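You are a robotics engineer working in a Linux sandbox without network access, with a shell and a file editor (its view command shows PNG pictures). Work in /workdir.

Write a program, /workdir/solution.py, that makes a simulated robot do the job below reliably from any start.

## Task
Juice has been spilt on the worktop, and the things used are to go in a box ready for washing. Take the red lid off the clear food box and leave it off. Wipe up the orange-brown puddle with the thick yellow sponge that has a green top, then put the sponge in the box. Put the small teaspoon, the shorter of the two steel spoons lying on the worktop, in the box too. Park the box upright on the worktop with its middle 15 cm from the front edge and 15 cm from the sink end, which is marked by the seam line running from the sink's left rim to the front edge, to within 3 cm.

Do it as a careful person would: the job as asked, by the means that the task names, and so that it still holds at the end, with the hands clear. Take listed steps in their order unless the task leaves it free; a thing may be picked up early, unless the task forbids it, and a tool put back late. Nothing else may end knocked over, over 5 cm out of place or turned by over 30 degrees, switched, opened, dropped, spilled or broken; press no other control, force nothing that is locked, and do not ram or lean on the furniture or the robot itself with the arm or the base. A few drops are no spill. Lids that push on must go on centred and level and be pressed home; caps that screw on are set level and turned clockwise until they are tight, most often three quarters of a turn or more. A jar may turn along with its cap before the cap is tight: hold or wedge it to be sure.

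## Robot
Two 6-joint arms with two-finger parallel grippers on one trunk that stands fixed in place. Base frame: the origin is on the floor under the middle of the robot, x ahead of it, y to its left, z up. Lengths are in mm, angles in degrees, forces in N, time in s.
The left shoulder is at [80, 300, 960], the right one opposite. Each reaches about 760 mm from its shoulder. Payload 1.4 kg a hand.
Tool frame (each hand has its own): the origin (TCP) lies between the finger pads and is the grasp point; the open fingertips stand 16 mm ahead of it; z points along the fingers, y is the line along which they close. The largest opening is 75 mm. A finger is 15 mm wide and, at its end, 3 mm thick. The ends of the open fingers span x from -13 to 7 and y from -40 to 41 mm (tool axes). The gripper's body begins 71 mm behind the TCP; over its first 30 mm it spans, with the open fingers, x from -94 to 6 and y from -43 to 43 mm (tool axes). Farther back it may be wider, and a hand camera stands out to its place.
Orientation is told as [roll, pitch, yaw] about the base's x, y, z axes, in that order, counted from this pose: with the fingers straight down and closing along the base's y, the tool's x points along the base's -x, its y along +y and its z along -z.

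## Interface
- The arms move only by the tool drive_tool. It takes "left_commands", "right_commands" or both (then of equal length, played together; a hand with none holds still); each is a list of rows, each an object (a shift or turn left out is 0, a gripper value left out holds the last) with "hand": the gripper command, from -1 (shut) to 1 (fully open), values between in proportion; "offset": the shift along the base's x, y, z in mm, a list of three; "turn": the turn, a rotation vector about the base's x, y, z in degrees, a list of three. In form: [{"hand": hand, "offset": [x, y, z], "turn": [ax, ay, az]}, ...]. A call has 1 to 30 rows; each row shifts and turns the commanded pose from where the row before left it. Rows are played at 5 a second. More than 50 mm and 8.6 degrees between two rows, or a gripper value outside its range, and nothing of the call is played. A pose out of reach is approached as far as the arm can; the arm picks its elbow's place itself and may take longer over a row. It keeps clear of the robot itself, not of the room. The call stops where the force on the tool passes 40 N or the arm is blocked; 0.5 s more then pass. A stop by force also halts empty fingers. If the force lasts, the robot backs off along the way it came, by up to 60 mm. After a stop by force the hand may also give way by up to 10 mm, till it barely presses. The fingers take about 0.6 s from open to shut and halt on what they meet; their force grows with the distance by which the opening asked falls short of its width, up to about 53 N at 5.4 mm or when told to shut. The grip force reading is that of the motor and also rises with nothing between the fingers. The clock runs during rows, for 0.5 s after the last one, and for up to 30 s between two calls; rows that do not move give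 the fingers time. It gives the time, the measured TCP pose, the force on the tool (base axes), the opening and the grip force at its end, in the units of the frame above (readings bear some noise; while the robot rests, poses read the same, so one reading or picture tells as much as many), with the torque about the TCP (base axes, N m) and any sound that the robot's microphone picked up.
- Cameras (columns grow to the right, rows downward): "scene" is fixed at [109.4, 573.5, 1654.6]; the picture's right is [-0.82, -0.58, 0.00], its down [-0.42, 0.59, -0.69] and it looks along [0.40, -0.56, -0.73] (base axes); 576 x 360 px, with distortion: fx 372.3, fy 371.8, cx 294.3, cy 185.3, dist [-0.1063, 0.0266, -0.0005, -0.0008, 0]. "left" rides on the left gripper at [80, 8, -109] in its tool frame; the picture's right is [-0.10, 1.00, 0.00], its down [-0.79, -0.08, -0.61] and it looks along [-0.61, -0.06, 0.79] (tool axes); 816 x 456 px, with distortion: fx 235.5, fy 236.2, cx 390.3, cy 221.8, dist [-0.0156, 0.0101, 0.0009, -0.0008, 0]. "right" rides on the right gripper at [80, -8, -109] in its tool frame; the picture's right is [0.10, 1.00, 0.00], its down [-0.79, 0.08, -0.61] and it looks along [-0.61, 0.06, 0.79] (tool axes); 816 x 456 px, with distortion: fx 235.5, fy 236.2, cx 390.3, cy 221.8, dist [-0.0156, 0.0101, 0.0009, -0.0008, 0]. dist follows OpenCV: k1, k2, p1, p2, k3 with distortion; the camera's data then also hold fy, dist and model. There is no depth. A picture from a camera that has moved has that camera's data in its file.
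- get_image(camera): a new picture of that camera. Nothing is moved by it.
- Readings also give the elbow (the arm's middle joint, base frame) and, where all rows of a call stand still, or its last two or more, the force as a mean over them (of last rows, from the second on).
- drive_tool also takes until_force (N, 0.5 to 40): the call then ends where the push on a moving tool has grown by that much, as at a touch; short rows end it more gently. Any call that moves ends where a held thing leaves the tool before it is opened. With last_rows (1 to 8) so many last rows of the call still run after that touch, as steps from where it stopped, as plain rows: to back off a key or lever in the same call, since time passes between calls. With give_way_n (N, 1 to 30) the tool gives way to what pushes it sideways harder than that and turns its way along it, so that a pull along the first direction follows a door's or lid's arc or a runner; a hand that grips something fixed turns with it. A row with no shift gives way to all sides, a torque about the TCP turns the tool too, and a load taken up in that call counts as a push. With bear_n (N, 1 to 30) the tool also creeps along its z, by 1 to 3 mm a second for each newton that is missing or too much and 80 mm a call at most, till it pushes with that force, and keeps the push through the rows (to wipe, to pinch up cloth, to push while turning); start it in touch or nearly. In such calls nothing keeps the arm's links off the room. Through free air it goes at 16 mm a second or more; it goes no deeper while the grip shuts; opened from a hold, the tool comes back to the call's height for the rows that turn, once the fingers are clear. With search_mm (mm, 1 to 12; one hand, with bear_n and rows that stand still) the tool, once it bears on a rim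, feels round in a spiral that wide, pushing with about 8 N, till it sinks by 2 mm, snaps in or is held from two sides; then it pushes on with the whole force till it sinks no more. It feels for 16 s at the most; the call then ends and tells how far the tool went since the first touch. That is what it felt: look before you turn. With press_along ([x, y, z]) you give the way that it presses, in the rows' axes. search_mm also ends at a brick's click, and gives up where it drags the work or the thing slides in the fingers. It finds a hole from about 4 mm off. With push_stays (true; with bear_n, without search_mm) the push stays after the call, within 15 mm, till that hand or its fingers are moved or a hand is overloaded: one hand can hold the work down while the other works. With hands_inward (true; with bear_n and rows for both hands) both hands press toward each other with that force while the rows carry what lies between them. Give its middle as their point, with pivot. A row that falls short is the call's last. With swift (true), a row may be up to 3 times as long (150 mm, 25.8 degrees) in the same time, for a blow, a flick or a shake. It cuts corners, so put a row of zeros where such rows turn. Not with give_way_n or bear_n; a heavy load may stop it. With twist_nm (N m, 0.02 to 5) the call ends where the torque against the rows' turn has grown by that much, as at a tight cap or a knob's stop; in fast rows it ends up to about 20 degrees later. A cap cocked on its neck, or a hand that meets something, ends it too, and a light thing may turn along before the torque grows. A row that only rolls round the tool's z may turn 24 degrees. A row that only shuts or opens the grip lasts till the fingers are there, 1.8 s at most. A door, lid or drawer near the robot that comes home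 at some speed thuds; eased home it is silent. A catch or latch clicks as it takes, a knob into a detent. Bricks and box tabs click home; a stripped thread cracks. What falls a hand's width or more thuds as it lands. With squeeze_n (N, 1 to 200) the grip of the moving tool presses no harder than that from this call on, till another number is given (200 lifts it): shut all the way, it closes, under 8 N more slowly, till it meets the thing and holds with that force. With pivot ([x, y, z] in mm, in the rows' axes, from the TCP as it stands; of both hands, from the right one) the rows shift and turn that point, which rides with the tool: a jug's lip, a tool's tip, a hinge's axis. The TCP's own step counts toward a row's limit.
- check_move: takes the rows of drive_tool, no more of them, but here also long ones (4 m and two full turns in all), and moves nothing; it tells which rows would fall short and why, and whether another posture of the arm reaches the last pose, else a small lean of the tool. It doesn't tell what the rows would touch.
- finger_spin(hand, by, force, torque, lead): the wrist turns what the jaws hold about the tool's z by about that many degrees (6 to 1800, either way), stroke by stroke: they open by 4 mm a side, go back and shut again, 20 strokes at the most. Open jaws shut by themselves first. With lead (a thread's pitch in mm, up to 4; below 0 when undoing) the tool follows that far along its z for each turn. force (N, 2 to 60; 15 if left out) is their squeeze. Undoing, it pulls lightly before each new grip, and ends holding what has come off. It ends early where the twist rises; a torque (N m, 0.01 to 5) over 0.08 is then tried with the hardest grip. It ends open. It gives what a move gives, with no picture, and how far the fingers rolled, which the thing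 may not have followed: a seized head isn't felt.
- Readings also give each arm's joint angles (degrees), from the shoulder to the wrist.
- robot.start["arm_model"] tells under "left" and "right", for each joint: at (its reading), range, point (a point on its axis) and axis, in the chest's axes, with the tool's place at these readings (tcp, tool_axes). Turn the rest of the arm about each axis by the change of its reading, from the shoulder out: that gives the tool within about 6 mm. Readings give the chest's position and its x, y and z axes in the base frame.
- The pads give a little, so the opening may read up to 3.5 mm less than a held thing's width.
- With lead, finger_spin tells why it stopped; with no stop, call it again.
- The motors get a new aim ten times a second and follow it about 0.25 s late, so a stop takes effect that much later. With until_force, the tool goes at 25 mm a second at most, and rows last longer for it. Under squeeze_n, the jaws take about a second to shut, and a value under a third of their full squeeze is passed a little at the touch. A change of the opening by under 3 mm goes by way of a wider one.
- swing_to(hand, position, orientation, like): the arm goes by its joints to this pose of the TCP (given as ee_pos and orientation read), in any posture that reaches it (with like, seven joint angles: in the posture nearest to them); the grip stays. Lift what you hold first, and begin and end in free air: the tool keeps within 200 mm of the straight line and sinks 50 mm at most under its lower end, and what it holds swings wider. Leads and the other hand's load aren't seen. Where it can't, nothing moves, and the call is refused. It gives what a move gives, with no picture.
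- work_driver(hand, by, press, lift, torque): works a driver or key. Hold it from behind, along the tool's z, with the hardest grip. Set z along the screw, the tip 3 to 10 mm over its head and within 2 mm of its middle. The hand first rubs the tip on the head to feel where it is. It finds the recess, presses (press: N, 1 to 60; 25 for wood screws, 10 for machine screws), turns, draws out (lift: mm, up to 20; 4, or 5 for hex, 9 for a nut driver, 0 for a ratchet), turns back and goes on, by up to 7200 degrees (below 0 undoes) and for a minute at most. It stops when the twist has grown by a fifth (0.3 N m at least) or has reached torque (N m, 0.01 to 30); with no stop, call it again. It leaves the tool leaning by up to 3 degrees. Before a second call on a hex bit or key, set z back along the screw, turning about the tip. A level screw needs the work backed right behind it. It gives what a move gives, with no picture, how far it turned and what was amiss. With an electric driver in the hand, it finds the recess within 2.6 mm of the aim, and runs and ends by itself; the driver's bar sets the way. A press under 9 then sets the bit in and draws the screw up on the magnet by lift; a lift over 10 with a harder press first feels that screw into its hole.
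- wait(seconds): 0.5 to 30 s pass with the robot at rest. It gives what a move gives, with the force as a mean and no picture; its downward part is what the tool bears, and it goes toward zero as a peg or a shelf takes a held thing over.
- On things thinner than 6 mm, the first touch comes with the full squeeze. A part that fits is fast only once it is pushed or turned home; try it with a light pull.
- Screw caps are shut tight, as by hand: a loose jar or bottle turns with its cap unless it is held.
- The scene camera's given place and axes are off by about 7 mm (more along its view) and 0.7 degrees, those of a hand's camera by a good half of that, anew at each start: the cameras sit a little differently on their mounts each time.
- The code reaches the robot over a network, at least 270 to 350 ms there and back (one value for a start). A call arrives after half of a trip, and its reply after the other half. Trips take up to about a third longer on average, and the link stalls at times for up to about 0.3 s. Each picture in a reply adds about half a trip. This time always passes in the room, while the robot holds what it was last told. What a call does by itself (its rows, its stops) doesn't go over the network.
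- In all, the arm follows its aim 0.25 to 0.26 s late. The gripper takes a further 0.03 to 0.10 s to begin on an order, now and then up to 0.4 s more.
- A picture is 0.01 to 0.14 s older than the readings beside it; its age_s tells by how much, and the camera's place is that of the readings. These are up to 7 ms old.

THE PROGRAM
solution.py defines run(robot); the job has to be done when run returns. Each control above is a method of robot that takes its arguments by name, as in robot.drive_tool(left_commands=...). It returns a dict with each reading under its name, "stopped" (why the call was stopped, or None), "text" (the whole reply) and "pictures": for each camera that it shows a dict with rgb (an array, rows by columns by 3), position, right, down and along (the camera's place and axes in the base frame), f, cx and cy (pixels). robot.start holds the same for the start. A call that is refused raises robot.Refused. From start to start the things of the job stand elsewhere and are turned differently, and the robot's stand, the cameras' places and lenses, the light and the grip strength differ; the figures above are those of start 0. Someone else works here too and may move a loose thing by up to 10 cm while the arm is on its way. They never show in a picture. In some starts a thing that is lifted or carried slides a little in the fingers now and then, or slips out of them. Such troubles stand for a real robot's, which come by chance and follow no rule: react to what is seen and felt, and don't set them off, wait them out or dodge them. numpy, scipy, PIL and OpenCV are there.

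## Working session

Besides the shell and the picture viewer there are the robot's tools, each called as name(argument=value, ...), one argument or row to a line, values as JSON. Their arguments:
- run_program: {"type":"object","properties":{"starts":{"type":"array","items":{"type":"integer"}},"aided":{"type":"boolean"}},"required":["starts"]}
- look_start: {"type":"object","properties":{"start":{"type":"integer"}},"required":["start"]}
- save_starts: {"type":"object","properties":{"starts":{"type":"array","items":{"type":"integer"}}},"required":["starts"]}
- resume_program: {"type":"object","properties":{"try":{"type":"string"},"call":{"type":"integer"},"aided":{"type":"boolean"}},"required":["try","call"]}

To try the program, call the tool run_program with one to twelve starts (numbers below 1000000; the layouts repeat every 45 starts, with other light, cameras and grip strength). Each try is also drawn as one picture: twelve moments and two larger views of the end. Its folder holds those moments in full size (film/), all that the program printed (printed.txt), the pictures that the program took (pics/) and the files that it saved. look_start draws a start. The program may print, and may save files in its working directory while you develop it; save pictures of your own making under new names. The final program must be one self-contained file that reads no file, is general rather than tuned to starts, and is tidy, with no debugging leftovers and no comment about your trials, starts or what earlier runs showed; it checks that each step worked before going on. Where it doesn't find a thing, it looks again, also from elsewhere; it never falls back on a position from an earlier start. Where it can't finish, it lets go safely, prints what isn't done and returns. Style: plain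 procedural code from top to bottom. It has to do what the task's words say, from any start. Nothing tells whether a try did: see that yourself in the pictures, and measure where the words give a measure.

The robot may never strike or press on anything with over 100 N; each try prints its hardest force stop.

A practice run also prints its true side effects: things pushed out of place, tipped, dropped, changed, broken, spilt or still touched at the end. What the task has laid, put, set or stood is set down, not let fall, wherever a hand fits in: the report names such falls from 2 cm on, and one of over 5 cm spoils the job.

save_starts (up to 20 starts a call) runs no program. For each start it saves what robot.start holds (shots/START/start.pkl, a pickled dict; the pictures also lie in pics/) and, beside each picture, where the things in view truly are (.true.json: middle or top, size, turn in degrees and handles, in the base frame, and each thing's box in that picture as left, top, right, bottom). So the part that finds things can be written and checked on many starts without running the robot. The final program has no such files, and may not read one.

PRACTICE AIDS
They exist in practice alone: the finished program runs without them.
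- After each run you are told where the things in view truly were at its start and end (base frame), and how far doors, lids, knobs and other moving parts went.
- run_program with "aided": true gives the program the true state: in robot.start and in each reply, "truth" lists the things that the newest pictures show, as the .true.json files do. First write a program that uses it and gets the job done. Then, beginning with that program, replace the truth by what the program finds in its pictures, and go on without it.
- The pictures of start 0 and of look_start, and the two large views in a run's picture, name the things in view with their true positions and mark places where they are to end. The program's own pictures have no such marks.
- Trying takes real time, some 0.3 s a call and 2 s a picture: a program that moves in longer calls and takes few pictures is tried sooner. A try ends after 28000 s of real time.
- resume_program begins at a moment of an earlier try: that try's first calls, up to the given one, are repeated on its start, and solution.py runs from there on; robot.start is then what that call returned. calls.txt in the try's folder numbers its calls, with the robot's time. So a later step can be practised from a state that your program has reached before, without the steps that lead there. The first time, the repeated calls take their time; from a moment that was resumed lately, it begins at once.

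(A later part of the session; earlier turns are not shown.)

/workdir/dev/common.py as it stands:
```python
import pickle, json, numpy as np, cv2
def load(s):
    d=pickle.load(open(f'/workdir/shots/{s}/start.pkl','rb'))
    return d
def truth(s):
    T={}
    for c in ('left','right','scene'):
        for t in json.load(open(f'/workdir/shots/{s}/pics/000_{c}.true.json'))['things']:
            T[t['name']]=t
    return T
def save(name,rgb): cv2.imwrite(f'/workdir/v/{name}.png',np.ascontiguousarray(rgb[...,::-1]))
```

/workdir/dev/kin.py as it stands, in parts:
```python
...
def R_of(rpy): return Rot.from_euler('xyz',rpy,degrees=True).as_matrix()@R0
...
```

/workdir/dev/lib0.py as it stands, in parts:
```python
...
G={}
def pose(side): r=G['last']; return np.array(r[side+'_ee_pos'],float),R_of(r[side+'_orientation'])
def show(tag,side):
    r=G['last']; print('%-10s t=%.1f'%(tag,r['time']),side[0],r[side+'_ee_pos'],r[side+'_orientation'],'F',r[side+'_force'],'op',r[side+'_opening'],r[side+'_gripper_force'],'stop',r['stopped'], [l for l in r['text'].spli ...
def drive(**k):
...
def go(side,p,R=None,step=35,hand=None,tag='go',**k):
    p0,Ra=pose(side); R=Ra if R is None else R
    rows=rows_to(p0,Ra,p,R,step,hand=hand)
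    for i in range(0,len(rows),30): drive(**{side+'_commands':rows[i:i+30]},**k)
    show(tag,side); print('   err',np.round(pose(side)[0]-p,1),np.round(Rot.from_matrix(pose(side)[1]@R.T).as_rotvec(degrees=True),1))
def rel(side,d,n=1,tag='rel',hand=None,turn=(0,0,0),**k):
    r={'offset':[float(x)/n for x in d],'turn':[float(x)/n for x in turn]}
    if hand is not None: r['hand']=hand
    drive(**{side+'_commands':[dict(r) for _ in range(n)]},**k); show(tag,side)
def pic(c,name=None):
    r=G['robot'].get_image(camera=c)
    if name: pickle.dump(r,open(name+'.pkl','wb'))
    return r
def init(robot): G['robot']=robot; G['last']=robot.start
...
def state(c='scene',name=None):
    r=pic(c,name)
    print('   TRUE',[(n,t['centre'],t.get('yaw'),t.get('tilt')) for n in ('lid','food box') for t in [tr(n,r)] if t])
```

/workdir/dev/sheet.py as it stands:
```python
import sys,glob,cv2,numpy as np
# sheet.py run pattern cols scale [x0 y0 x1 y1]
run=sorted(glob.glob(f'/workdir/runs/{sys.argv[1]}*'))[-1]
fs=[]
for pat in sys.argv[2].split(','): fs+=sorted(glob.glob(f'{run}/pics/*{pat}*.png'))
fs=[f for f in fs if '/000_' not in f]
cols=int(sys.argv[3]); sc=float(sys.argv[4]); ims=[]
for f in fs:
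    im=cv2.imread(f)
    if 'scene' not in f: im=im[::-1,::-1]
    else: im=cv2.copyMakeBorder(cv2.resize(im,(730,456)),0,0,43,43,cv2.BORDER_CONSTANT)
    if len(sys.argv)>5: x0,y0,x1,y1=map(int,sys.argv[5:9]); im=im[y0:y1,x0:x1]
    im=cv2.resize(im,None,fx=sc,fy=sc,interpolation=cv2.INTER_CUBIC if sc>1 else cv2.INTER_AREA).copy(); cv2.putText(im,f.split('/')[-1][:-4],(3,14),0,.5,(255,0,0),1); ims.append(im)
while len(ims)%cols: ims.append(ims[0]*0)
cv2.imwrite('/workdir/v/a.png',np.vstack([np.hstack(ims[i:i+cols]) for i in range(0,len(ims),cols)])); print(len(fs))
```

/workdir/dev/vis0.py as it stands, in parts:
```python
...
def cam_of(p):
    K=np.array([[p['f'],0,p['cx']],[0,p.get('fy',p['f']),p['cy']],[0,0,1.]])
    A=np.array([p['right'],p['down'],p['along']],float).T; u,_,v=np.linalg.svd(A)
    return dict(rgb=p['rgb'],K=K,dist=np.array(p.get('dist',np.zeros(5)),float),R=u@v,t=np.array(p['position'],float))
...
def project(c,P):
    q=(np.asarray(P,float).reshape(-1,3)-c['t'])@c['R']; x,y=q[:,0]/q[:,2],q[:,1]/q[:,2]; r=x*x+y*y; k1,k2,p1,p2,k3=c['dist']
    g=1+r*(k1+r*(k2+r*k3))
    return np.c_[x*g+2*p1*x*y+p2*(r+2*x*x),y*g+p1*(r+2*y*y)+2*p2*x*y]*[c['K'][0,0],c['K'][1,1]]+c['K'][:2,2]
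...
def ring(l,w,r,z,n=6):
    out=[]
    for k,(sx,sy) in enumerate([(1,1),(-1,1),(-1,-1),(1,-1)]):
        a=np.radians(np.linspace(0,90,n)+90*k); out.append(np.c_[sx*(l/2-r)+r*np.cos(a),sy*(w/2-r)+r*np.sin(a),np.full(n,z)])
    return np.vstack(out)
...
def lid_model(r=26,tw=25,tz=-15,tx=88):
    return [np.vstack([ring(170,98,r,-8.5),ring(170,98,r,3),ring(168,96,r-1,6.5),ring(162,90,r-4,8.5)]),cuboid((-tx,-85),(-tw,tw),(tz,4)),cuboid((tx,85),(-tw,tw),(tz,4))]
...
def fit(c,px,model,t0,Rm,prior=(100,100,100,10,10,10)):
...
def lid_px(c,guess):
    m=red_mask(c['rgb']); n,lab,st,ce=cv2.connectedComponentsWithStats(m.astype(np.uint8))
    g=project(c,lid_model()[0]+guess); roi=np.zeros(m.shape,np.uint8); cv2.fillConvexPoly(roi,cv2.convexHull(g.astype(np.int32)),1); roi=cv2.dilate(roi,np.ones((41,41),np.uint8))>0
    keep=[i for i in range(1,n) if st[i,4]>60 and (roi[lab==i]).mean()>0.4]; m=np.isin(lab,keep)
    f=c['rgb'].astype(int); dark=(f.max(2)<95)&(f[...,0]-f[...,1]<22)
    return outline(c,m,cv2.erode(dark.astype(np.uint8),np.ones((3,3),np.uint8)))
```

run_program(
  starts=[0],
  aided=true,
)

```text
start 0: the program ran to its end; ended at 27 s after 22 calls; force stops 0; side effects: sponge was laid on the spill, not wiped over it; picture: runs/006_start0/film.png
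truly, at the start (base frame, mm): food box middle [620.0, 50.0, 930.0], turned 0.0 degrees; sponge middle [670.0, -160.0, 916.0]; teaspoon middle [616.0, 291.0, 907.0], turned 78.0 degrees; worktop top [760.0, 520.0, 900.0], turned -90.0 degrees; scouring pad middle [530.0, 400.0, 905.0]; top kitchen drawer middle [622.0, 85.0, 777.0], slid to 0.0 (shut 0.0, open 475.0); lid middle [620.0, 50.0, 959.0], turned 0.0 degrees; mug middle [510.0, 684.0, 954.0], turned -90.0 degrees
truly, at the end (base frame, mm): food box middle [627.0, 49.0, 930.0], turned 0.0 degrees; sponge middle [670.0, -160.0, 916.0]; teaspoon middle [616.0, 291.0, 907.0], turned 78.0 degrees; worktop top [760.0, 520.0, 900.0], turned -90.0 degrees; lid middle [627.0, 49.0, 959.0], turned 0.0 degrees; top kitchen drawer middle [622.0, 85.0, 777.0], slid to 0.0 (shut 0.0, open 475.0); dish brush middle [875.0, 0.0, 920.0], turned 82.0 degrees; second kitchen drawer middle [622.0, 85.0, 634.0], slid to 0.0 (shut 0.0, open 475.0); scouring pad middle [530.0, 400.0, 905.0]; teacup middle [950.0, 200.0, 931.0], turned 110.0 degrees
truly, parts that move: top kitchen drawer slides from 0 (shut) to 475 (open) mm: 0 at the start, 0 to 0 on the way, 0 at the end; second kitchen drawer slides from 0 (shut) to 475 (open) mm: 0 at the start, 0 to 0 on the way, 0 at the end
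99.6, 1059.9] [39.6, -32.6, -66.5] F [4.1, -0.9, 3.1] op 75.0 0.0 stop None ["left joints allow a turn about the tool's z of: [80.0, -160.0]"]
   err [ 0.6 -0.4 -0.1] [0.  0.5 0.5]
go         t=11.8 l [449.9, 51.5, 989.1] [88.0, 0.2, -90.7] F [-4.2, 5.0, 4.1] op 75.0 0.0 stop None ["left joints allow a turn about the tool's z of: [30.0, -200.0]"]
   err [-0.1  1.5  4.1] [ 0.2 -0.  -0.7]
   lid left [625.9  40.1 968.2] [ 0.1 -1.  -3.4] 3.22 tcp in lid [-176.     0.9   24. ]
go         t=13.7 l [488.5, 46.4, 982.1] [91.2, 0.1, -93.2] F [-2.0, 0.5, 4.3] op 75.0 0.0 stop None ["left joints allow a turn about the tool's z of: [20.0, -200.0]"]
   err [-2.4 -1.8 -0.8] [-0.1 -0.2  0.2]
   lid left [625.   44.3 969.6] [ 0.1 -0.7 -3.6] 2.4 tcp in lid [-136.2   -6.4   14.3]
go         t=15.4 l [505.7, 53.3, 986.9] [91.4, 0.1, -93.6] F [-3.5, 2.0, 1.4] op 75.0 0.1 stop None ["left joints allow a turn about the tool's z of: [20.0, -200.0]"]
   err [0.6 1.5 1.9] [-0.1 -0.7 -0. ]
   lid left [627.8  43.7 968.3] [ 0.7 -0.8 -1.8] 3.0 tcp in lid [-122.1    6.1   20.1]
go         t=17.8 l [530.3, 44.6, 984.0] [90.4, 0.6, -91.9] F [-6.4, 5.2, 3.8] op 75.0 0.2 stop None ["left joints allow a turn about the tool's z of: [20.0, -200.0]"]
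   err [-1.4 -1.8 -0. ] [-0.1  0.3 -0.1]
   lid left [631.2  45.3 968.3] [ 0.8 -0.6 -2.6] 3.65 tcp in lid [-100.6   -5.    16.8]
   TRUE [('lid', [627.0, 49.0, 959.0], 0.0, 0), ('food box', [627.0, 49.0, 930.0], 0.0, 0)]
rel        t=20.2 l [531.5, 44.5, 983.2] [89.7, 1.1, -91.8] F [-1.6, 2.4, -2.2] op 75.0 0.1 stop None ["left joints allow a turn about the tool's z of: [20.0, -200.0]"]
   TRUE [('lid', [627.0, 49.0, 959.0], 0.0, 0), ('food box', [627.0, 49.0, 930.0], 0.0, 0)]
rel        t=22.0 l [531.4, 44.7, 984.2] [89.1, 1.7, -91.8] F [0.1, -1.5, -4.9] op 75.0 0.1 stop None ["left joints allow a turn about the tool's z of: [20.0, -200.0]"]
   TRUE [('lid', [627.0, 49.0, 959.0], 0.0, 0), ('food box', [627.0, 49.0, 930.0], 0.0, 0)]
rel        t=23.8 l [531.3, 45.6, 985.8] [88.1, 2.6, -91.7] F [-0.4, 1.4, -4.2] op 74.9 0.0 stop None ["left joints allow a turn about the tool's z of: [20.0, -200.0]"]
   TRUE [('lid', [627.0, 49.0, 959.0], 0.0, 0), ('food box', [627.0, 49.0, 930.0], 0.0, 0)]
rel        t=25.6 l [531.6, 46.9, 989.1] [87.5, 3.2, -91.5] F [-1.0, 2.1, -5.8] op 74.8 0.0 stop None ["left joints allow a turn about the tool's z of: [20.0, -200.0]"]
   TRUE [('lid', [627.0, 49.0, 959.0], 0.0, 0), ('food box', [627.0, 49.0, 930.0], 0.0, 0)]
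```

```bash
cd /workdir/dev; sed -i "s/if not l.startswith(('left_','right_','time','chest'))/if not l.startswith(('left_','right_','time','chest')) and 'allow a turn' not in l/" lib0.py; python3 sheet.py 006 left,right 3 0.7
```

```text
10
```

View /workdir/v/a.png

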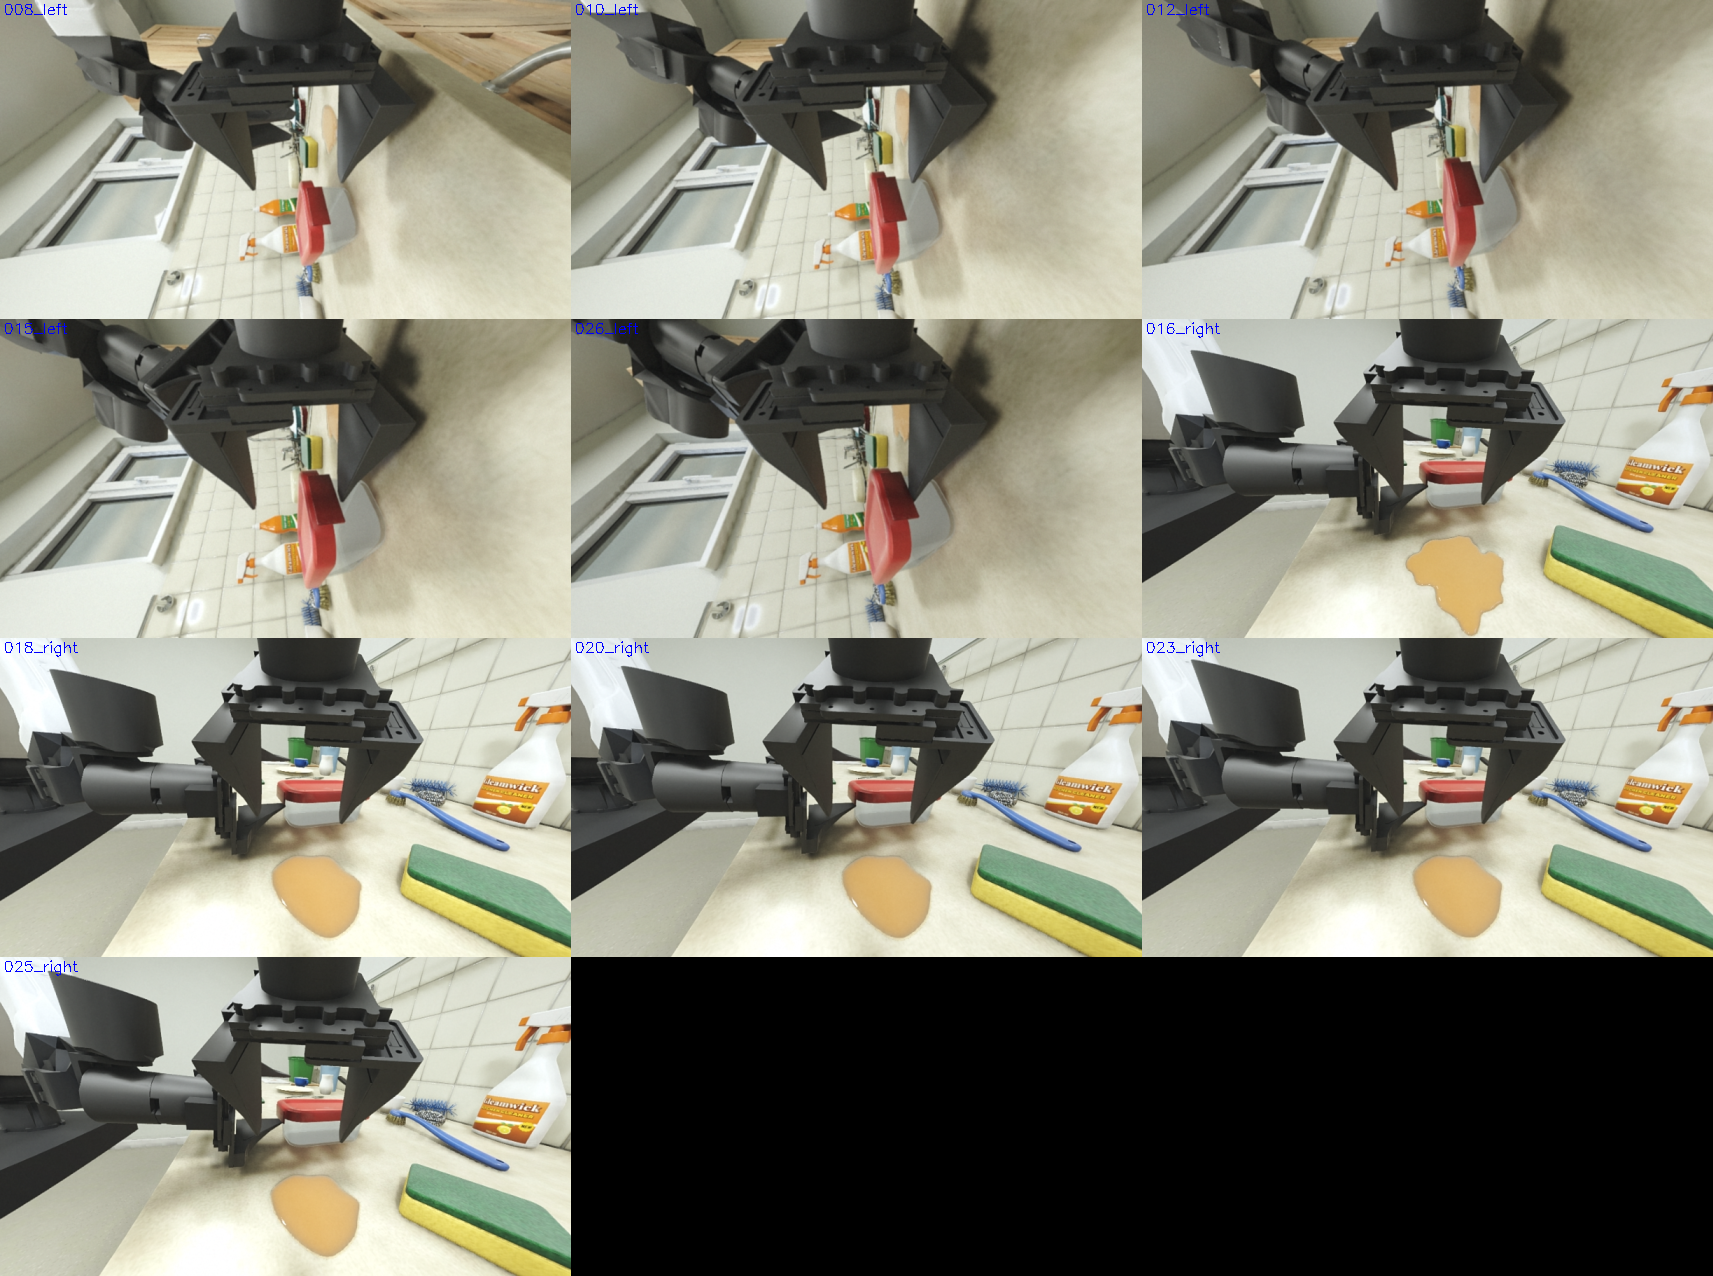

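```bash
cd /workdir/dev; python3 sheet.py 006 015_left,026_left,016_right,025_right 2 3 270 150 550 320; cat ../runs/006_start0/calls.txt | tail -12
```

```text
4
11 17.8 s drive_tool
12 18.2 s get_image
13 18.8 s get_image
14 20.2 s drive_tool
15 20.6 s get_image
16 22.0 s drive_tool
17 22.4 s get_image
18 23.8 s drive_tool
19 24.2 s get_image
20 25.6 s drive_tool
21 26.0 s get_image
22 26.5 s get_image
```

View /workdir/v/a.png

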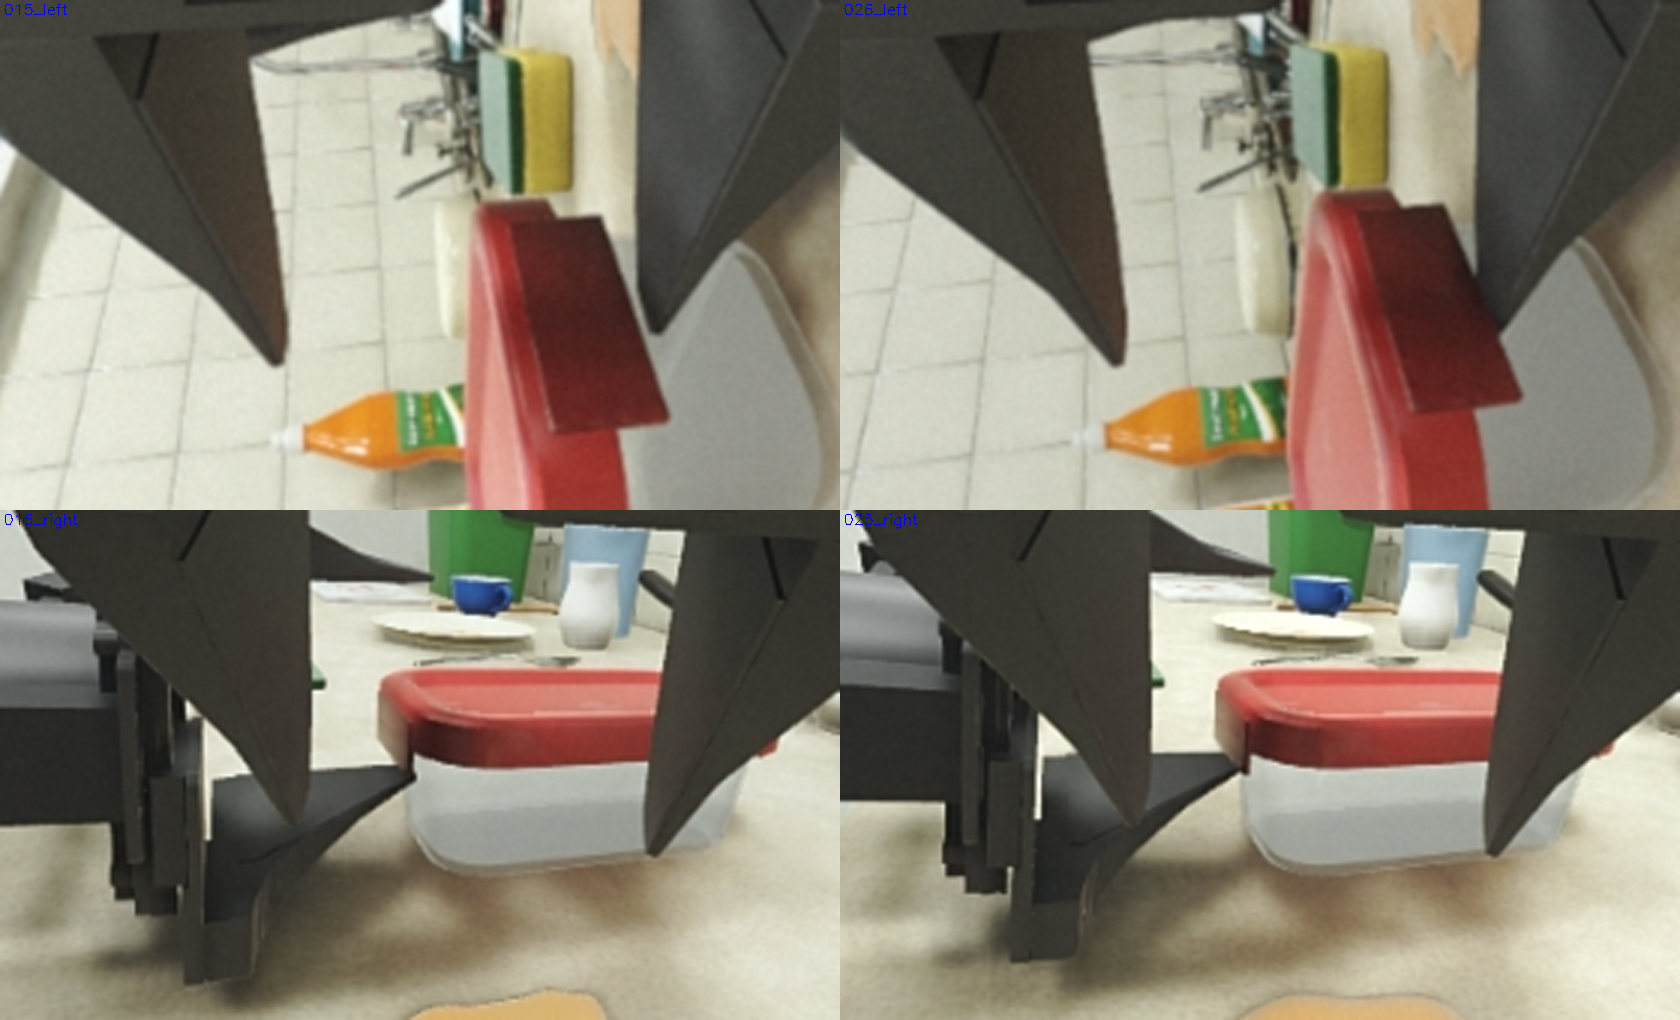

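```bash
cd /workdir/dev; cat > e.py <<'E'
def run(robot):
    init(robot)
    rel('left',[0,0,0],1)
    for i in range(6):
        rel('left',[0,0,8],2); state('right')
    pic('left')
E
cat kin.py lib0.py vis0.py e.py > ../solution.py
```

```text
(no output)
```

resume_program(
  try="runs/006_start0",
  call=20,
  aided=true,
)

```text
start 0: the program ran to its end; ended at 38 s after 14 calls; force stops 0; side effects: food box/cap is still touched; sponge was laid on the spill, not wiped over it; picture: runs/007_start0/film.png
truly, at the start (base frame, mm): food box middle [620.0, 50.0, 930.0], turned 0.0 degrees; sponge middle [670.0, -160.0, 916.0]; teaspoon middle [616.0, 291.0, 907.0], turned 78.0 degrees; worktop top [760.0, 520.0, 900.0], turned -90.0 degrees; scouring pad middle [530.0, 400.0, 905.0]; top kitchen drawer middle [622.0, 85.0, 777.0], slid to 0.0 (shut 0.0, open 475.0); lid middle [620.0, 50.0, 959.0], turned 0.0 degrees; mug middle [510.0, 684.0, 954.0], turned -90.0 degrees
truly, at the end (base frame, mm): food box middle [626.0, 52.0, 935.0], turned -1.0 degrees; sponge middle [670.0, -160.0, 916.0]; teaspoon middle [616.0, 291.0, 907.0], turned 78.0 degrees; worktop top [760.0, 520.0, 900.0], turned -90.0 degrees; lid middle [628.0, 52.0, 964.0], turned -1.0 degrees; top kitchen drawer middle [622.0, 85.0, 777.0], slid to 0.0 (shut 0.0, open 475.0); dish brush middle [875.0, 0.0, 920.0], turned 82.0 degrees; scouring pad middle [530.0, 400.0, 905.0]; second kitchen drawer middle [622.0, 85.0, 634.0], slid to 0.0 (shut 0.0, open 475.0); teacup middle [950.0, 200.0, 931.0], turned 110.0 degrees
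truly, parts that move: top kitchen drawer slides from 0 (shut) to 475 (open) mm: 0 at the start, 0 to 0 on the way, 0 at the end; second kitchen drawer slides from 0 (shut) to 475 (open) mm: 0 at the start, 0 to 0 on the way, 0 at the end
rel        t=26.7 l [531.3, 46.8, 989.3] [87.5, 3.2, -91.5] F [-0.4, 1.7, -4.8] op 74.8 0.1 stop None []
rel        t=28.0 l [530.9, 48.2, 992.6] [86.7, 4.0, -91.3] F [0.0, 0.2, -5.6] op 74.8 0.1 stop None []
   TRUE [('lid', [627.0, 49.0, 959.0], 0.0, 0), ('food box', [627.0, 49.0, 930.0], 0.0, 0)]
rel        t=29.8 l [530.4, 48.9, 995.6] [86.1, 4.5, -91.2] F [-1.1, 0.8, -4.9] op 74.8 0.0 stop None []
   TRUE [('lid', [627.0, 49.0, 959.0], 0.0, 0), ('food box', [627.0, 49.0, 930.0], 0.0, 0)]
rel        t=31.6 l [531.1, 50.2, 1002.4] [85.7, 4.9, -90.9] F [-0.9, 1.3, -7.3] op 74.8 0.1 stop None []
   TRUE [('lid', [628.0, 50.0, 960.0], 0.0, 1), ('food box', [628.0, 50.0, 931.0], 0.0, 1)]
rel        t=33.4 l [530.9, 50.8, 1003.6] [84.8, 5.7, -91.0] F [-0.9, 2.4, -7.2] op 74.8 0.1 stop None []
   TRUE [('lid', [627.0, 50.0, 961.0], 0.0, 1), ('food box', [627.0, 50.0, 932.0], 0.0, 1)]
rel        t=35.1 l [530.8, 51.0, 1005.9] [84.0, 6.5, -91.0] F [-1.5, 2.4, -7.4] op 74.8 0.0 stop None []
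   TRUE [('lid', [627.0, 51.0, 962.0], 0.0, 2), ('food box', [626.0, 51.0, 933.0], 0.0, 2)]
rel        t=37.0 l [530.8, 52.3, 1010.2] [83.4, 7.0, -91.0] F [-1.0, 1.8, -7.8] op 74.6 0.1 stop None []
   TRUE [('lid', [628.0, 52.0, 964.0], -1.0, 4), ('food box', [626.0, 52.0, 935.0], -1.0, 4)]
```

```bash
cd /workdir/dev; python3 sheet.py 007 right,left 3 2 270 150 550 320; cat > e.py <<'E'
def run(robot):
    init(robot)
    q=lambda: print('     ',G['last']['left_joint angles'],G['last']['left_torque'])
    rel('left',[-30,0,0],3); q()
    for i in range(6):
        rel('left',[0,0,8],2); q()
    rel('left',[0,0,0],3); q()
    for i in range(4):
        rel('left',[0,0,-8],2); q()
    rel('left',[0,0,48],4); q()
    rel('left',[0,0,-48],4); q()
    for i in range(4):
        rel('left',[0,0,2],1); q()
E
cat kin.py lib0.py vis0.py e.py > ../solution.py
```

```text
7
```

View /workdir/v/a.png

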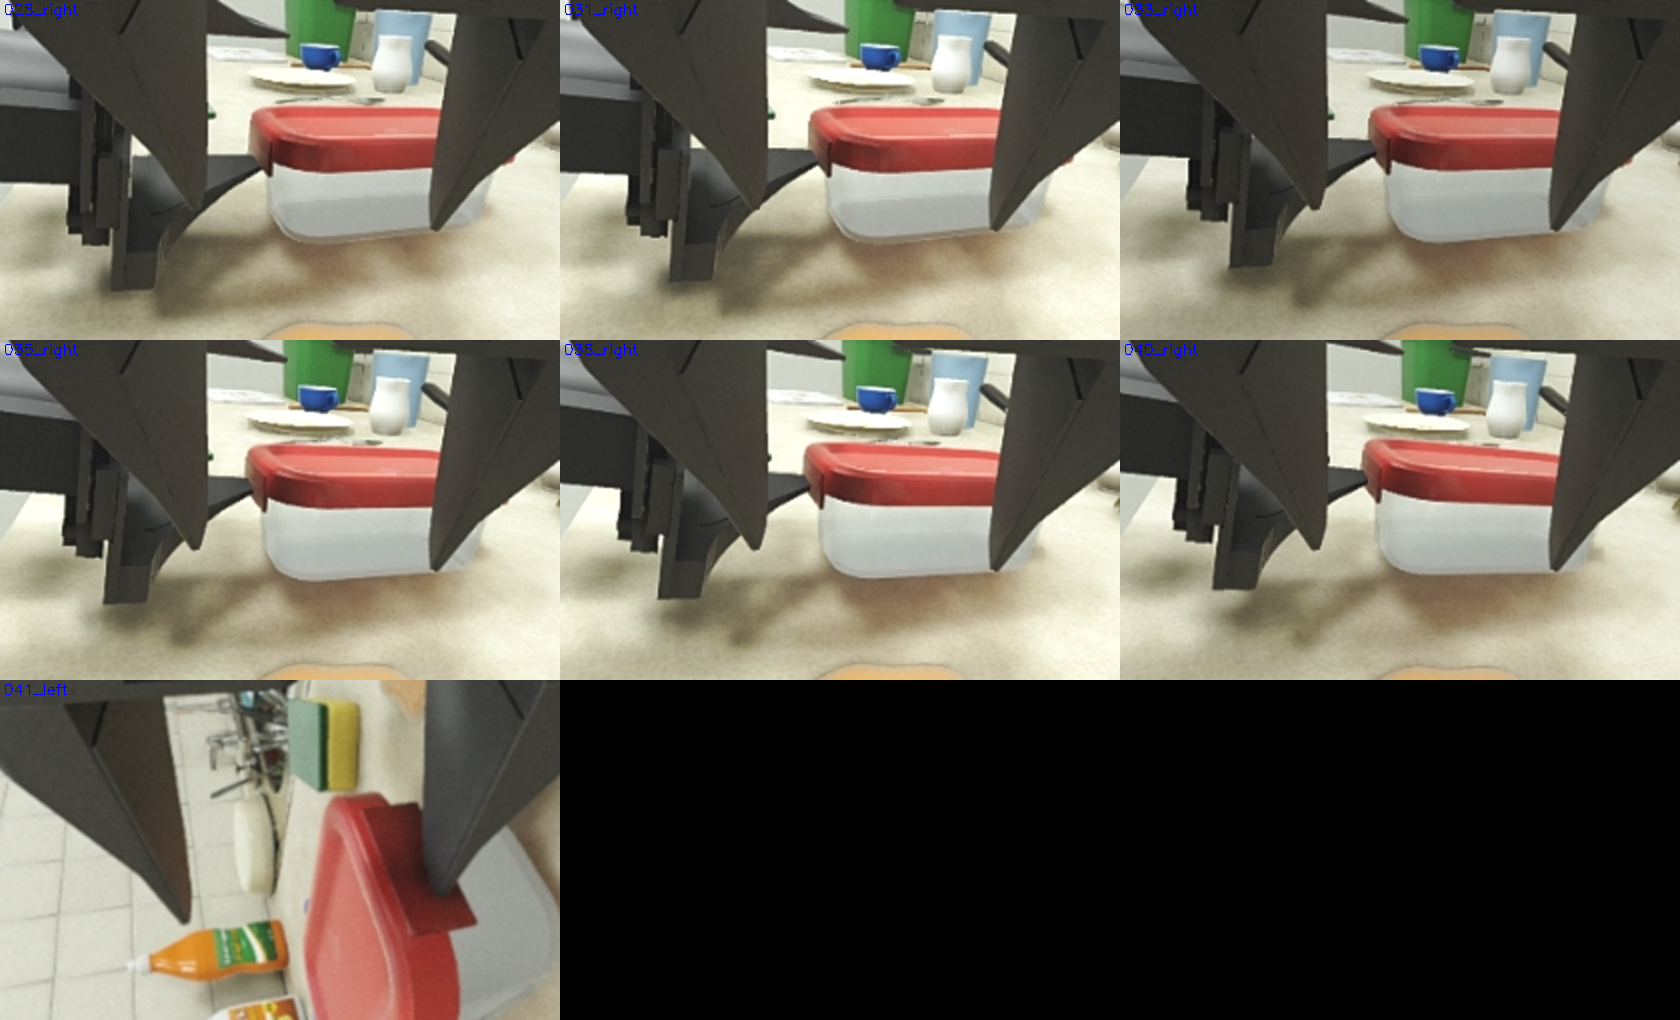

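resume_program(
  try="runs/006_start0",
  call=11,
  aided=true,
)

```text
start 0: the program ran to its end; ended at 41 s after 18 calls; force stops 0; side effects: sponge was laid on the spill, not wiped over it; picture: runs/008_start0/film.png
truly, at the start (base frame, mm): food box middle [620.0, 50.0, 930.0], turned 0.0 degrees; sponge middle [670.0, -160.0, 916.0]; teaspoon middle [616.0, 291.0, 907.0], turned 78.0 degrees; worktop top [760.0, 520.0, 900.0], turned -90.0 degrees; scouring pad middle [530.0, 400.0, 905.0]; top kitchen drawer middle [622.0, 85.0, 777.0], slid to 0.0 (shut 0.0, open 475.0); lid middle [620.0, 50.0, 959.0], turned 0.0 degrees; mug middle [510.0, 684.0, 954.0], turned -90.0 degrees
truly, at the end (base frame, mm): food box middle [627.0, 49.0, 930.0], turned 0.0 degrees; sponge middle [670.0, -160.0, 916.0]; teaspoon middle [616.0, 291.0, 907.0], turned 78.0 degrees; worktop top [760.0, 520.0, 900.0], turned -90.0 degrees; lid middle [627.0, 49.0, 959.0], turned 0.0 degrees; top kitchen drawer middle [622.0, 85.0, 777.0], slid to 0.0 (shut 0.0, open 475.0); scouring pad middle [530.0, 400.0, 905.0]; second kitchen drawer middle [622.0, 85.0, 634.0], slid to 0.0 (shut 0.0, open 475.0); dish brush middle [875.0, 0.0, 920.0], turned 82.0 degrees
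truly, parts that move: top kitchen drawer slides from 0 (shut) to 475 (open) mm: 0 at the start, 0 to 0 on the way, 0 at the end; second kitchen drawer slides from 0 (shut) to 475 (open) mm: 0 at the start, 0 to 0 on the way, 0 at the end
-0.04]
rel        t=24.3 l [503.7, 46.5, 1002.8] [89.4, 1.3, -91.7] F [0.5, 0.8, -3.2] op 75.0 0.1 stop None []
      [46.6, 30.6, 0.0, 119.5, -59.4, 134.9, -90.8] [-0.05, -0.05, -0.03]
rel        t=25.6 l [503.9, 46.6, 1011.9] [89.5, 1.3, -91.7] F [0.4, 0.3, -2.8] op 75.0 0.1 stop None []
      [46.6, 29.2, 0.0, 119.2, -57.7, 134.9, -90.8] [-0.09, -0.06, -0.02]
rel        t=26.8 l [504.2, 46.0, 1018.9] [89.5, 1.3, -91.7] F [0.8, 0.2, -1.8] op 75.0 0.0 stop None []
      [46.6, 28.2, 0.0, 118.7, -56.2, 134.9, -90.8] [-0.06, -0.06, -0.05]
rel        t=28.2 l [504.1, 46.1, 1019.7] [89.5, 1.3, -91.7] F [0.7, 0.2, -3.5] op 75.0 0.0 stop None []
      [46.6, 28.1, 0.0, 118.7, -56.1, 134.9, -90.8] [-0.03, -0.09, -0.06]
rel        t=29.5 l [503.6, 45.6, 1021.0] [90.0, 0.8, -91.7] F [-1.0, 1.4, 0.0] op 75.0 0.1 stop None []
      [46.7, 28.2, 0.0, 118.7, -56.8, 135.0, -90.8] [0.01, 0.03, -0.06]
rel        t=30.8 l [504.5, 45.2, 1017.1] [90.4, 0.4, -91.7] F [0.1, 0.8, 2.3] op 75.0 0.0 stop None []
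      [46.7, 29.1, 0.0, 118.8, -58.5, 135.0, -90.8] [0.0, 0.05, -0.08]
rel        t=32.1 l [504.2, 45.0, 1009.9] [90.4, 0.4, -91.7] F [0.6, 0.4, 3.0] op 75.0 0.2 stop None []
      [46.7, 30.3, 0.0, 119.1, -60.0, 135.0, -90.8] [0.06, 0.07, -0.05]
rel        t=33.3 l [504.4, 44.6, 1001.1] [90.5, 0.3, -91.8] F [-1.0, 1.0, 2.3] op 75.0 0.1 stop None []
      [46.8, 31.9, 0.0, 119.3, -61.8, 135.0, -90.8] [0.04, 0.1, -0.06]
rel        t=35.0 l [503.6, 46.0, 1034.5] [89.5, 1.3, -91.8] F [0.6, 1.5, -2.9] op 75.0 0.0 stop None []
      [46.7, 25.8, 0.0, 117.9, -52.9, 135.0, -90.8] [-0.05, -0.06, -0.04]
rel        t=36.6 l [504.0, 44.8, 1001.3] [90.5, 0.3, -91.8] F [0.2, 2.4, 3.5] op 75.0 0.0 stop None []
      [46.8, 31.7, 0.0, 119.5, -61.9, 135.0, -90.8] [0.02, 0.07, -0.06]
rel        t=37.7 l [504.1, 44.9, 1001.5] [90.5, 0.3, -91.8] F [-1.5, 0.3, 1.1] op 75.0 0.0 stop None []
      [46.8, 31.7, 0.0, 119.4, -61.8, 135.0, -90.8] [-0.02, 0.01, -0.02]
rel        t=38.8 l [504.2, 44.9, 1001.3] [90.4, 0.4, -91.8] F [-0.2, -0.1, 1.1] op 75.0 0.2 stop None []
      [46.8, 31.6, 0.0, 119.4, -61.6, 135.0, -90.8] [-0.04, -0.03, -0.08]
rel        t=39.8 l [504.4, 45.2, 1000.9] [90.3, 0.5, -91.7] F [0.8, -0.1, -0.1] op 75.0 0.1 stop None []
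      [46.7, 31.6, 0.0, 119.4, -61.4, 135.0, -90.8] [-0.04, -0.03, -0.03]
rel        t=40.9 l [504.3, 45.2, 999.7] [89.8, 1.0, -91.7] F [-0.9, -0.3, -1.7] op 75.0 0.1 stop None []
      [46.7, 31.6, 0.0, 119.4, -60.8, 135.0, -90.8] [-0.11, -0.03, -0.03]
```

```bash
cd /workdir/dev; cat >> lib0.py <<'E'
def settle(side,p,R,n=3,tol=1.5,**k):
    go(side,p,R,**k)
    for i in range(n):
        a,b=pose(side)
        if np.linalg.norm(a-p)<tol and Rot.from_matrix(b@R.T).magnitude()<0.02: break
        go(side,p,R,tag='fix')
def F(side,s=1.0):
    G['last']=G['robot'].wait(seconds=s); print('   wait',G['last'][side+'_force'],G['last'][side+'_torque'])
E
sed -i "s/print('%-10s t=%.1f'%(tag,r\['time'\])/print('%-4s t=%.1f'%(tag,r['time'])/; s/; print('   err',np.round(pose(side)\[0\]-p,1),np.round(Rot.from_matrix(pose(side)\[1\]@R.T).as_rotvec(degrees=True),1))//" lib0.py
cat > e.py <<'E'
def run(robot):
    init(robot)
    rel('left',[0,0,0],3,hand=0.3)
    p,R=pose('left')
    go('left',p+[0,0,-10],R)
    rel('left',[8,0,0],4); state('right')
    rel('left',[0,0,0],6,hand=-1); state('right'); pic('left')
    for i in range(5):
        rel('left',[0,0,20],4); state('right')
    F('left')
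    pic('left')
E
cat kin.py lib0.py vis0.py e.py > ../solution.py
```

```text
(no output)
```

resume_program(
  try="runs/006_start0",
  call=11,
  aided=true,
)

```text
start 0: the program ran to its end; ended at 40 s after 19 calls; force stops 0; side effects: food box/cap is still touched; sponge was laid on the spill, not wiped over it; picture: runs/009_start0/film.png
truly, at the start (base frame, mm): food box middle [620.0, 50.0, 930.0], turned 0.0 degrees; sponge middle [670.0, -160.0, 916.0]; teaspoon middle [616.0, 291.0, 907.0], turned 78.0 degrees; worktop top [760.0, 520.0, 900.0], turned -90.0 degrees; scouring pad middle [530.0, 400.0, 905.0]; top kitchen drawer middle [622.0, 85.0, 777.0], slid to 0.0 (shut 0.0, open 475.0); lid middle [620.0, 50.0, 959.0], turned 0.0 degrees; mug middle [510.0, 684.0, 954.0], turned -90.0 degrees
truly, at the end (base frame, mm): food box middle [635.0, 59.0, 980.0], turned 1.0 degrees; sponge middle [670.0, -160.0, 916.0]; teaspoon middle [616.0, 291.0, 907.0], turned 78.0 degrees; worktop top [760.0, 520.0, 900.0], turned -90.0 degrees; lid middle [638.0, 56.0, 1008.0], turned 1.0 degrees; top kitchen drawer middle [622.0, 85.0, 777.0], slid to 0.0 (shut 0.0, open 475.0); dish brush middle [875.0, 0.0, 920.0], turned 82.0 degrees; scouring pad middle [530.0, 400.0, 905.0]; second kitchen drawer middle [622.0, 85.0, 634.0], slid to 0.0 (shut 0.0, open 475.0); teacup middle [950.0, 200.0, 931.0], turned 110.0 degrees
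truly, parts that move: top kitchen drawer slides from 0 (shut) to 475 (open) mm: 0 at the start, 0 to 0 on the way, 0 at the end; second kitchen drawer slides from 0 (shut) to 475 (open) mm: 0 at the start, 0 to 0 on the way, 0 at the end
rel  t=19.5 l [531.1, 45.3, 984.0] [90.4, 0.5, -91.9] F [-2.5, 1.0, 1.5] op 49.0 0.0 stop None []
go   t=20.6 l [531.3, 44.9, 971.8] [90.0, 0.9, -91.9] F [-1.8, 1.6, 2.7] op 49.0 0.0 stop None []
rel  t=22.2 l [538.5, 46.1, 973.9] [90.4, 0.5, -91.7] F [-4.1, 2.7, 1.4] op 49.0 0.1 stop None []
   TRUE [('lid', [635.0, 49.0, 959.0], 0.0, 0), ('food box', [635.0, 49.0, 930.0], 0.0, 0)]
rel  t=25.2 l [539.0, 45.9, 973.0] [90.4, 0.6, -91.6] F [-3.9, 2.8, 1.6] op 15.9 52.7 stop None []
   TRUE [('lid', [638.0, 49.0, 961.0], 0.0, 2), ('food box', [637.0, 50.0, 932.0], 0.0, 1)]
rel  t=27.9 l [539.6, 45.3, 978.1] [89.2, 1.6, -91.7] F [0.5, -0.1, -3.8] op 15.9 53.3 stop None []
   TRUE [('lid', [638.0, 49.0, 963.0], 0.0, 3), ('food box', [637.0, 50.0, 934.0], 0.0, 3)]
rel  t=30.1 l [539.7, 45.6, 990.2] [87.8, 2.9, -91.8] F [-0.4, -0.3, -4.5] op 15.9 53.1 stop None []
   TRUE [('lid', [638.0, 49.0, 972.0], 0.0, 5), ('food box', [636.0, 51.0, 943.0], 0.0, 5)]
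rel  t=32.3 l [540.3, 45.0, 1009.9] [87.8, 2.9, -91.8] F [-1.5, -0.6, -3.8] op 15.7 53.2 stop None []
   TRUE [('lid', [638.0, 49.0, 992.0], 0.0, 6), ('food box', [636.0, 51.0, 963.0], 0.0, 6)]
rel  t=34.6 l [539.7, 45.9, 1019.6] [86.3, 4.2, -91.7] F [0.3, -1.0, -5.3] op 15.7 53.6 stop None []
   TRUE [('lid', [638.0, 51.0, 999.0], 1.0, 8), ('food box', [635.0, 54.0, 970.0], 1.0, 8)]
rel  t=36.7 l [540.4, 48.2, 1030.8] [85.0, 5.5, -91.4] F [-1.0, 0.3, -6.5] op 15.7 53.0 stop None []
   TRUE [('lid', [638.0, 56.0, 1008.0], 1.0, 10), ('food box', [634.0, 59.0, 979.0], 1.0, 10)]
   wait [-1.0, 1.6, -6.5] [0.09, -0.06, -0.16]
```

```bash
cd /workdir/dev; cat > t2.py <<'E'
from common import *; from kin import *
exec(open('vis0.py').read())
ims=[]
for n in 'bed':
    r=pickle.load(open(f'../runs/005_start0/{n}.pkl','rb')); k=list(r['pictures'])[0]; c=cam_of(r['pictures'][k])
    T=np.array([620,50,959.5]); px=lid_px(c,T)
    t,R,e=fit(c,px,lid_model(tw=23.5),T,np.eye(3))
    im=c['rgb'].copy(); m=px.mean(0).astype(int)-[0,15]; S=5
    im=cv2.resize(im[m[1]-55:m[1]+55,m[0]-80:m[0]+80],None,fx=S,fy=S,interpolation=cv2.INTER_CUBIC)
    for P,col in [(np.vstack([ring(150,78,18,-8),ring(142,70,16,-54),ring(134,62,12,-59.5)]),(0,255,0))]:
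        h=cv2.convexHull(((project(c,P@R.T+t)-m+[80,55]+.5)*S).astype(np.int32)); cv2.polylines(im,[h],True,col)
    ims.append(im[::-1,::-1])
save('a',np.vstack([np.hstack(ims[:2]),np.hstack([ims[2],ims[2]*0])]))
E
python3 t2.py
```

```text
(no output)
```

View /workdir/v/a.png

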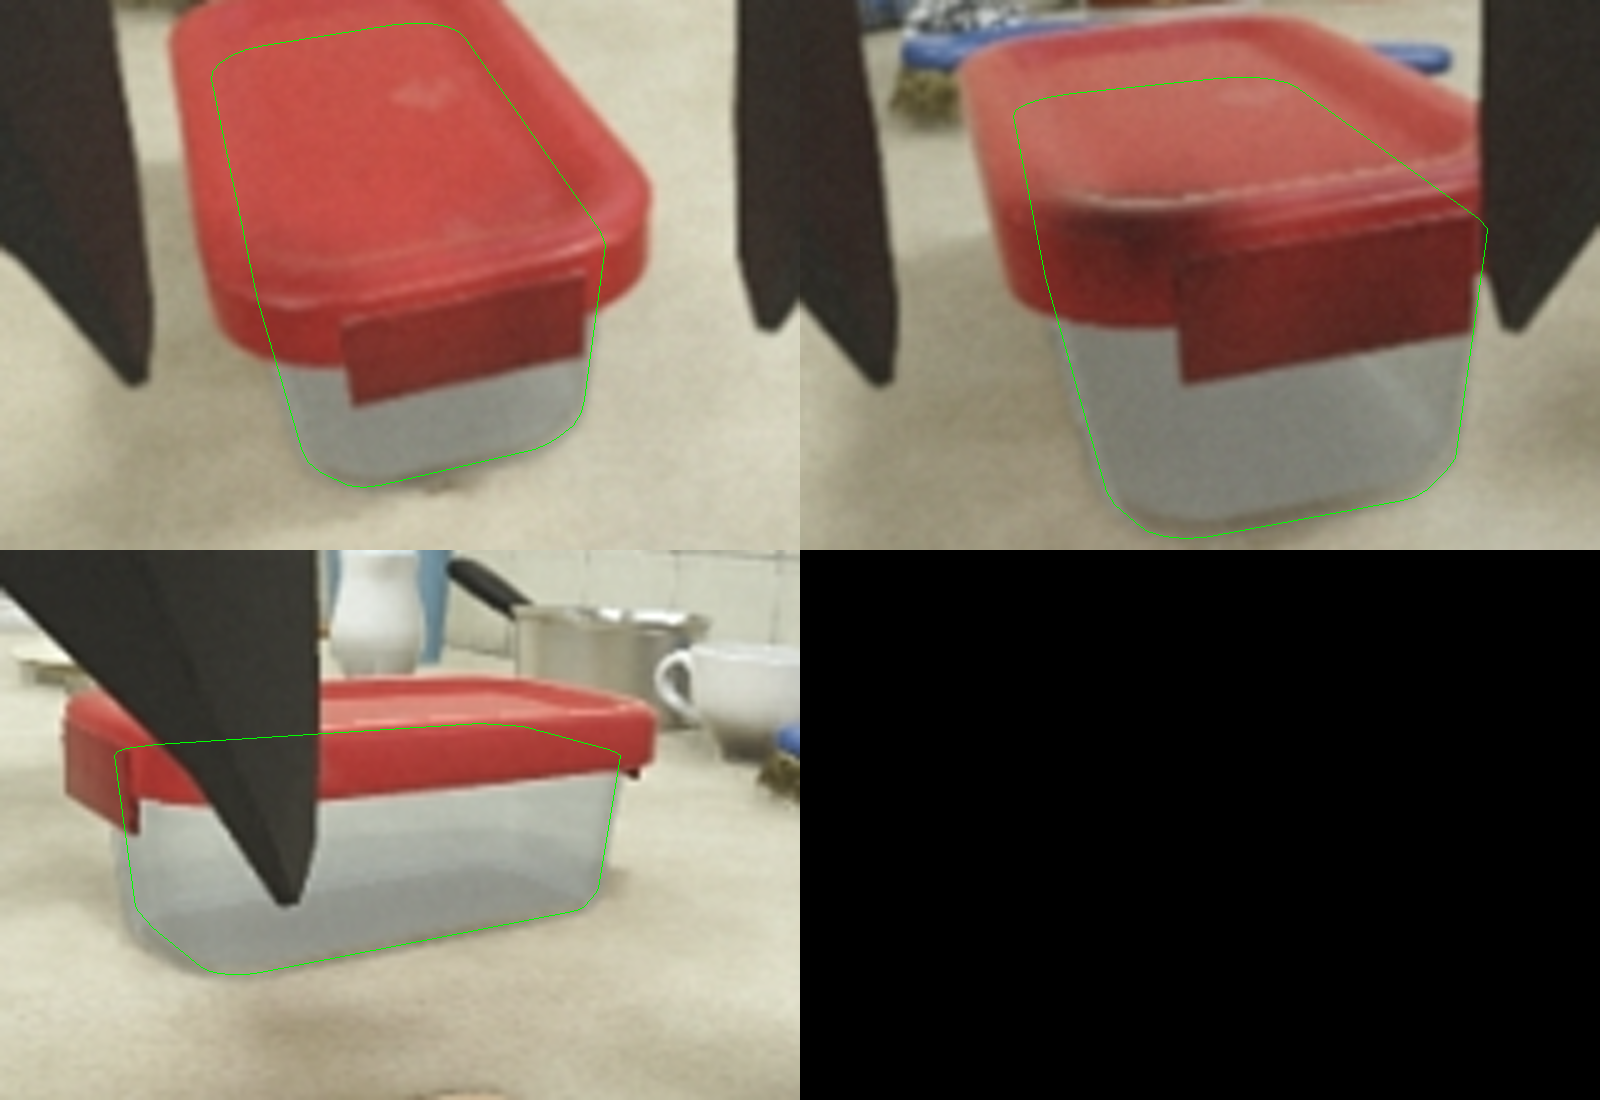

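```bash
cd /workdir/dev; cat > t3.py <<'E'
from common import *; from kin import *
exec(open('vis0.py').read())
ims=[]
for s,side in [(0,'left'),(5,'left'),(35,'right'),(13,'right')]:
    d=load(s); c=cam_of(d['pictures'][side]); p=np.array(d[side+'_ee_pos']); R=R_of(d[side+'_orientation'])
    print(np.round(R.T@(c['t']-p),2),np.round(R.T@c['R'],3).T.tolist(),c['K'].tolist(),c['dist'])
    im=cv2.resize(c['rgb'][160:360,200:600],None,fx=2,fy=2,interpolation=cv2.INTER_CUBIC)
    for y in (-37.5,37.5):
        for x,z in ((7,16),(-8,16),(0,0)):
            q=(project(c,p+R@[x,y,z])[0]-[200,160]+.5)*2; cv2.circle(im,tuple(q.astype(int)),2,(255,0,0) if x==7 else (0,255,0) if x else (0,0,255),-1)
    ims.append(im[::-1,::-1])
save('a',np.vstack([np.hstack(ims[:2]),np.hstack(ims[2:])]))
E
python3 t3.py
```

```text
[  80.03    7.07 -109.91] [[-0.097, 0.995, 0.0], [-0.787, -0.076, -0.612], [-0.609, -0.06, 0.791]] [[235.5, 0.0, 390.3], [0.0, 236.2, 221.8], [0.0, 0.0, 1.0]] [-0.0156  0.0101  0.0009 -0.0008  0.    ]
[  80.77    7.46 -110.02] [[-0.096, 0.995, 0.0], [-0.787, -0.076, -0.613], [-0.61, -0.059, 0.79]] [[235.5, 0.0, 390.3], [0.0, 236.2, 221.8], [0.0, 0.0, 1.0]] [-0.0156  0.0101  0.0009 -0.0008  0.    ]
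[  79.56   -7.85 -109.38] [[0.099, 0.995, 0.001], [-0.787, 0.079, -0.611], [-0.608, 0.06, 0.791]] [[235.5, 0.0, 390.3], [0.0, 236.2, 221.8], [0.0, 0.0, 1.0]] [-0.0156  0.0101  0.0009 -0.0008  0.    ]
[  80.27   -8.94 -109.24] [[0.097, 0.995, -0.001], [-0.788, 0.076, -0.612], [-0.609, 0.06, 0.791]] [[235.5, 0.0, 390.3], [0.0, 236.2, 221.8], [0.0, 0.0, 1.0]] [-0.0156  0.0101  0.0009 -0.0008  0.    ]
```

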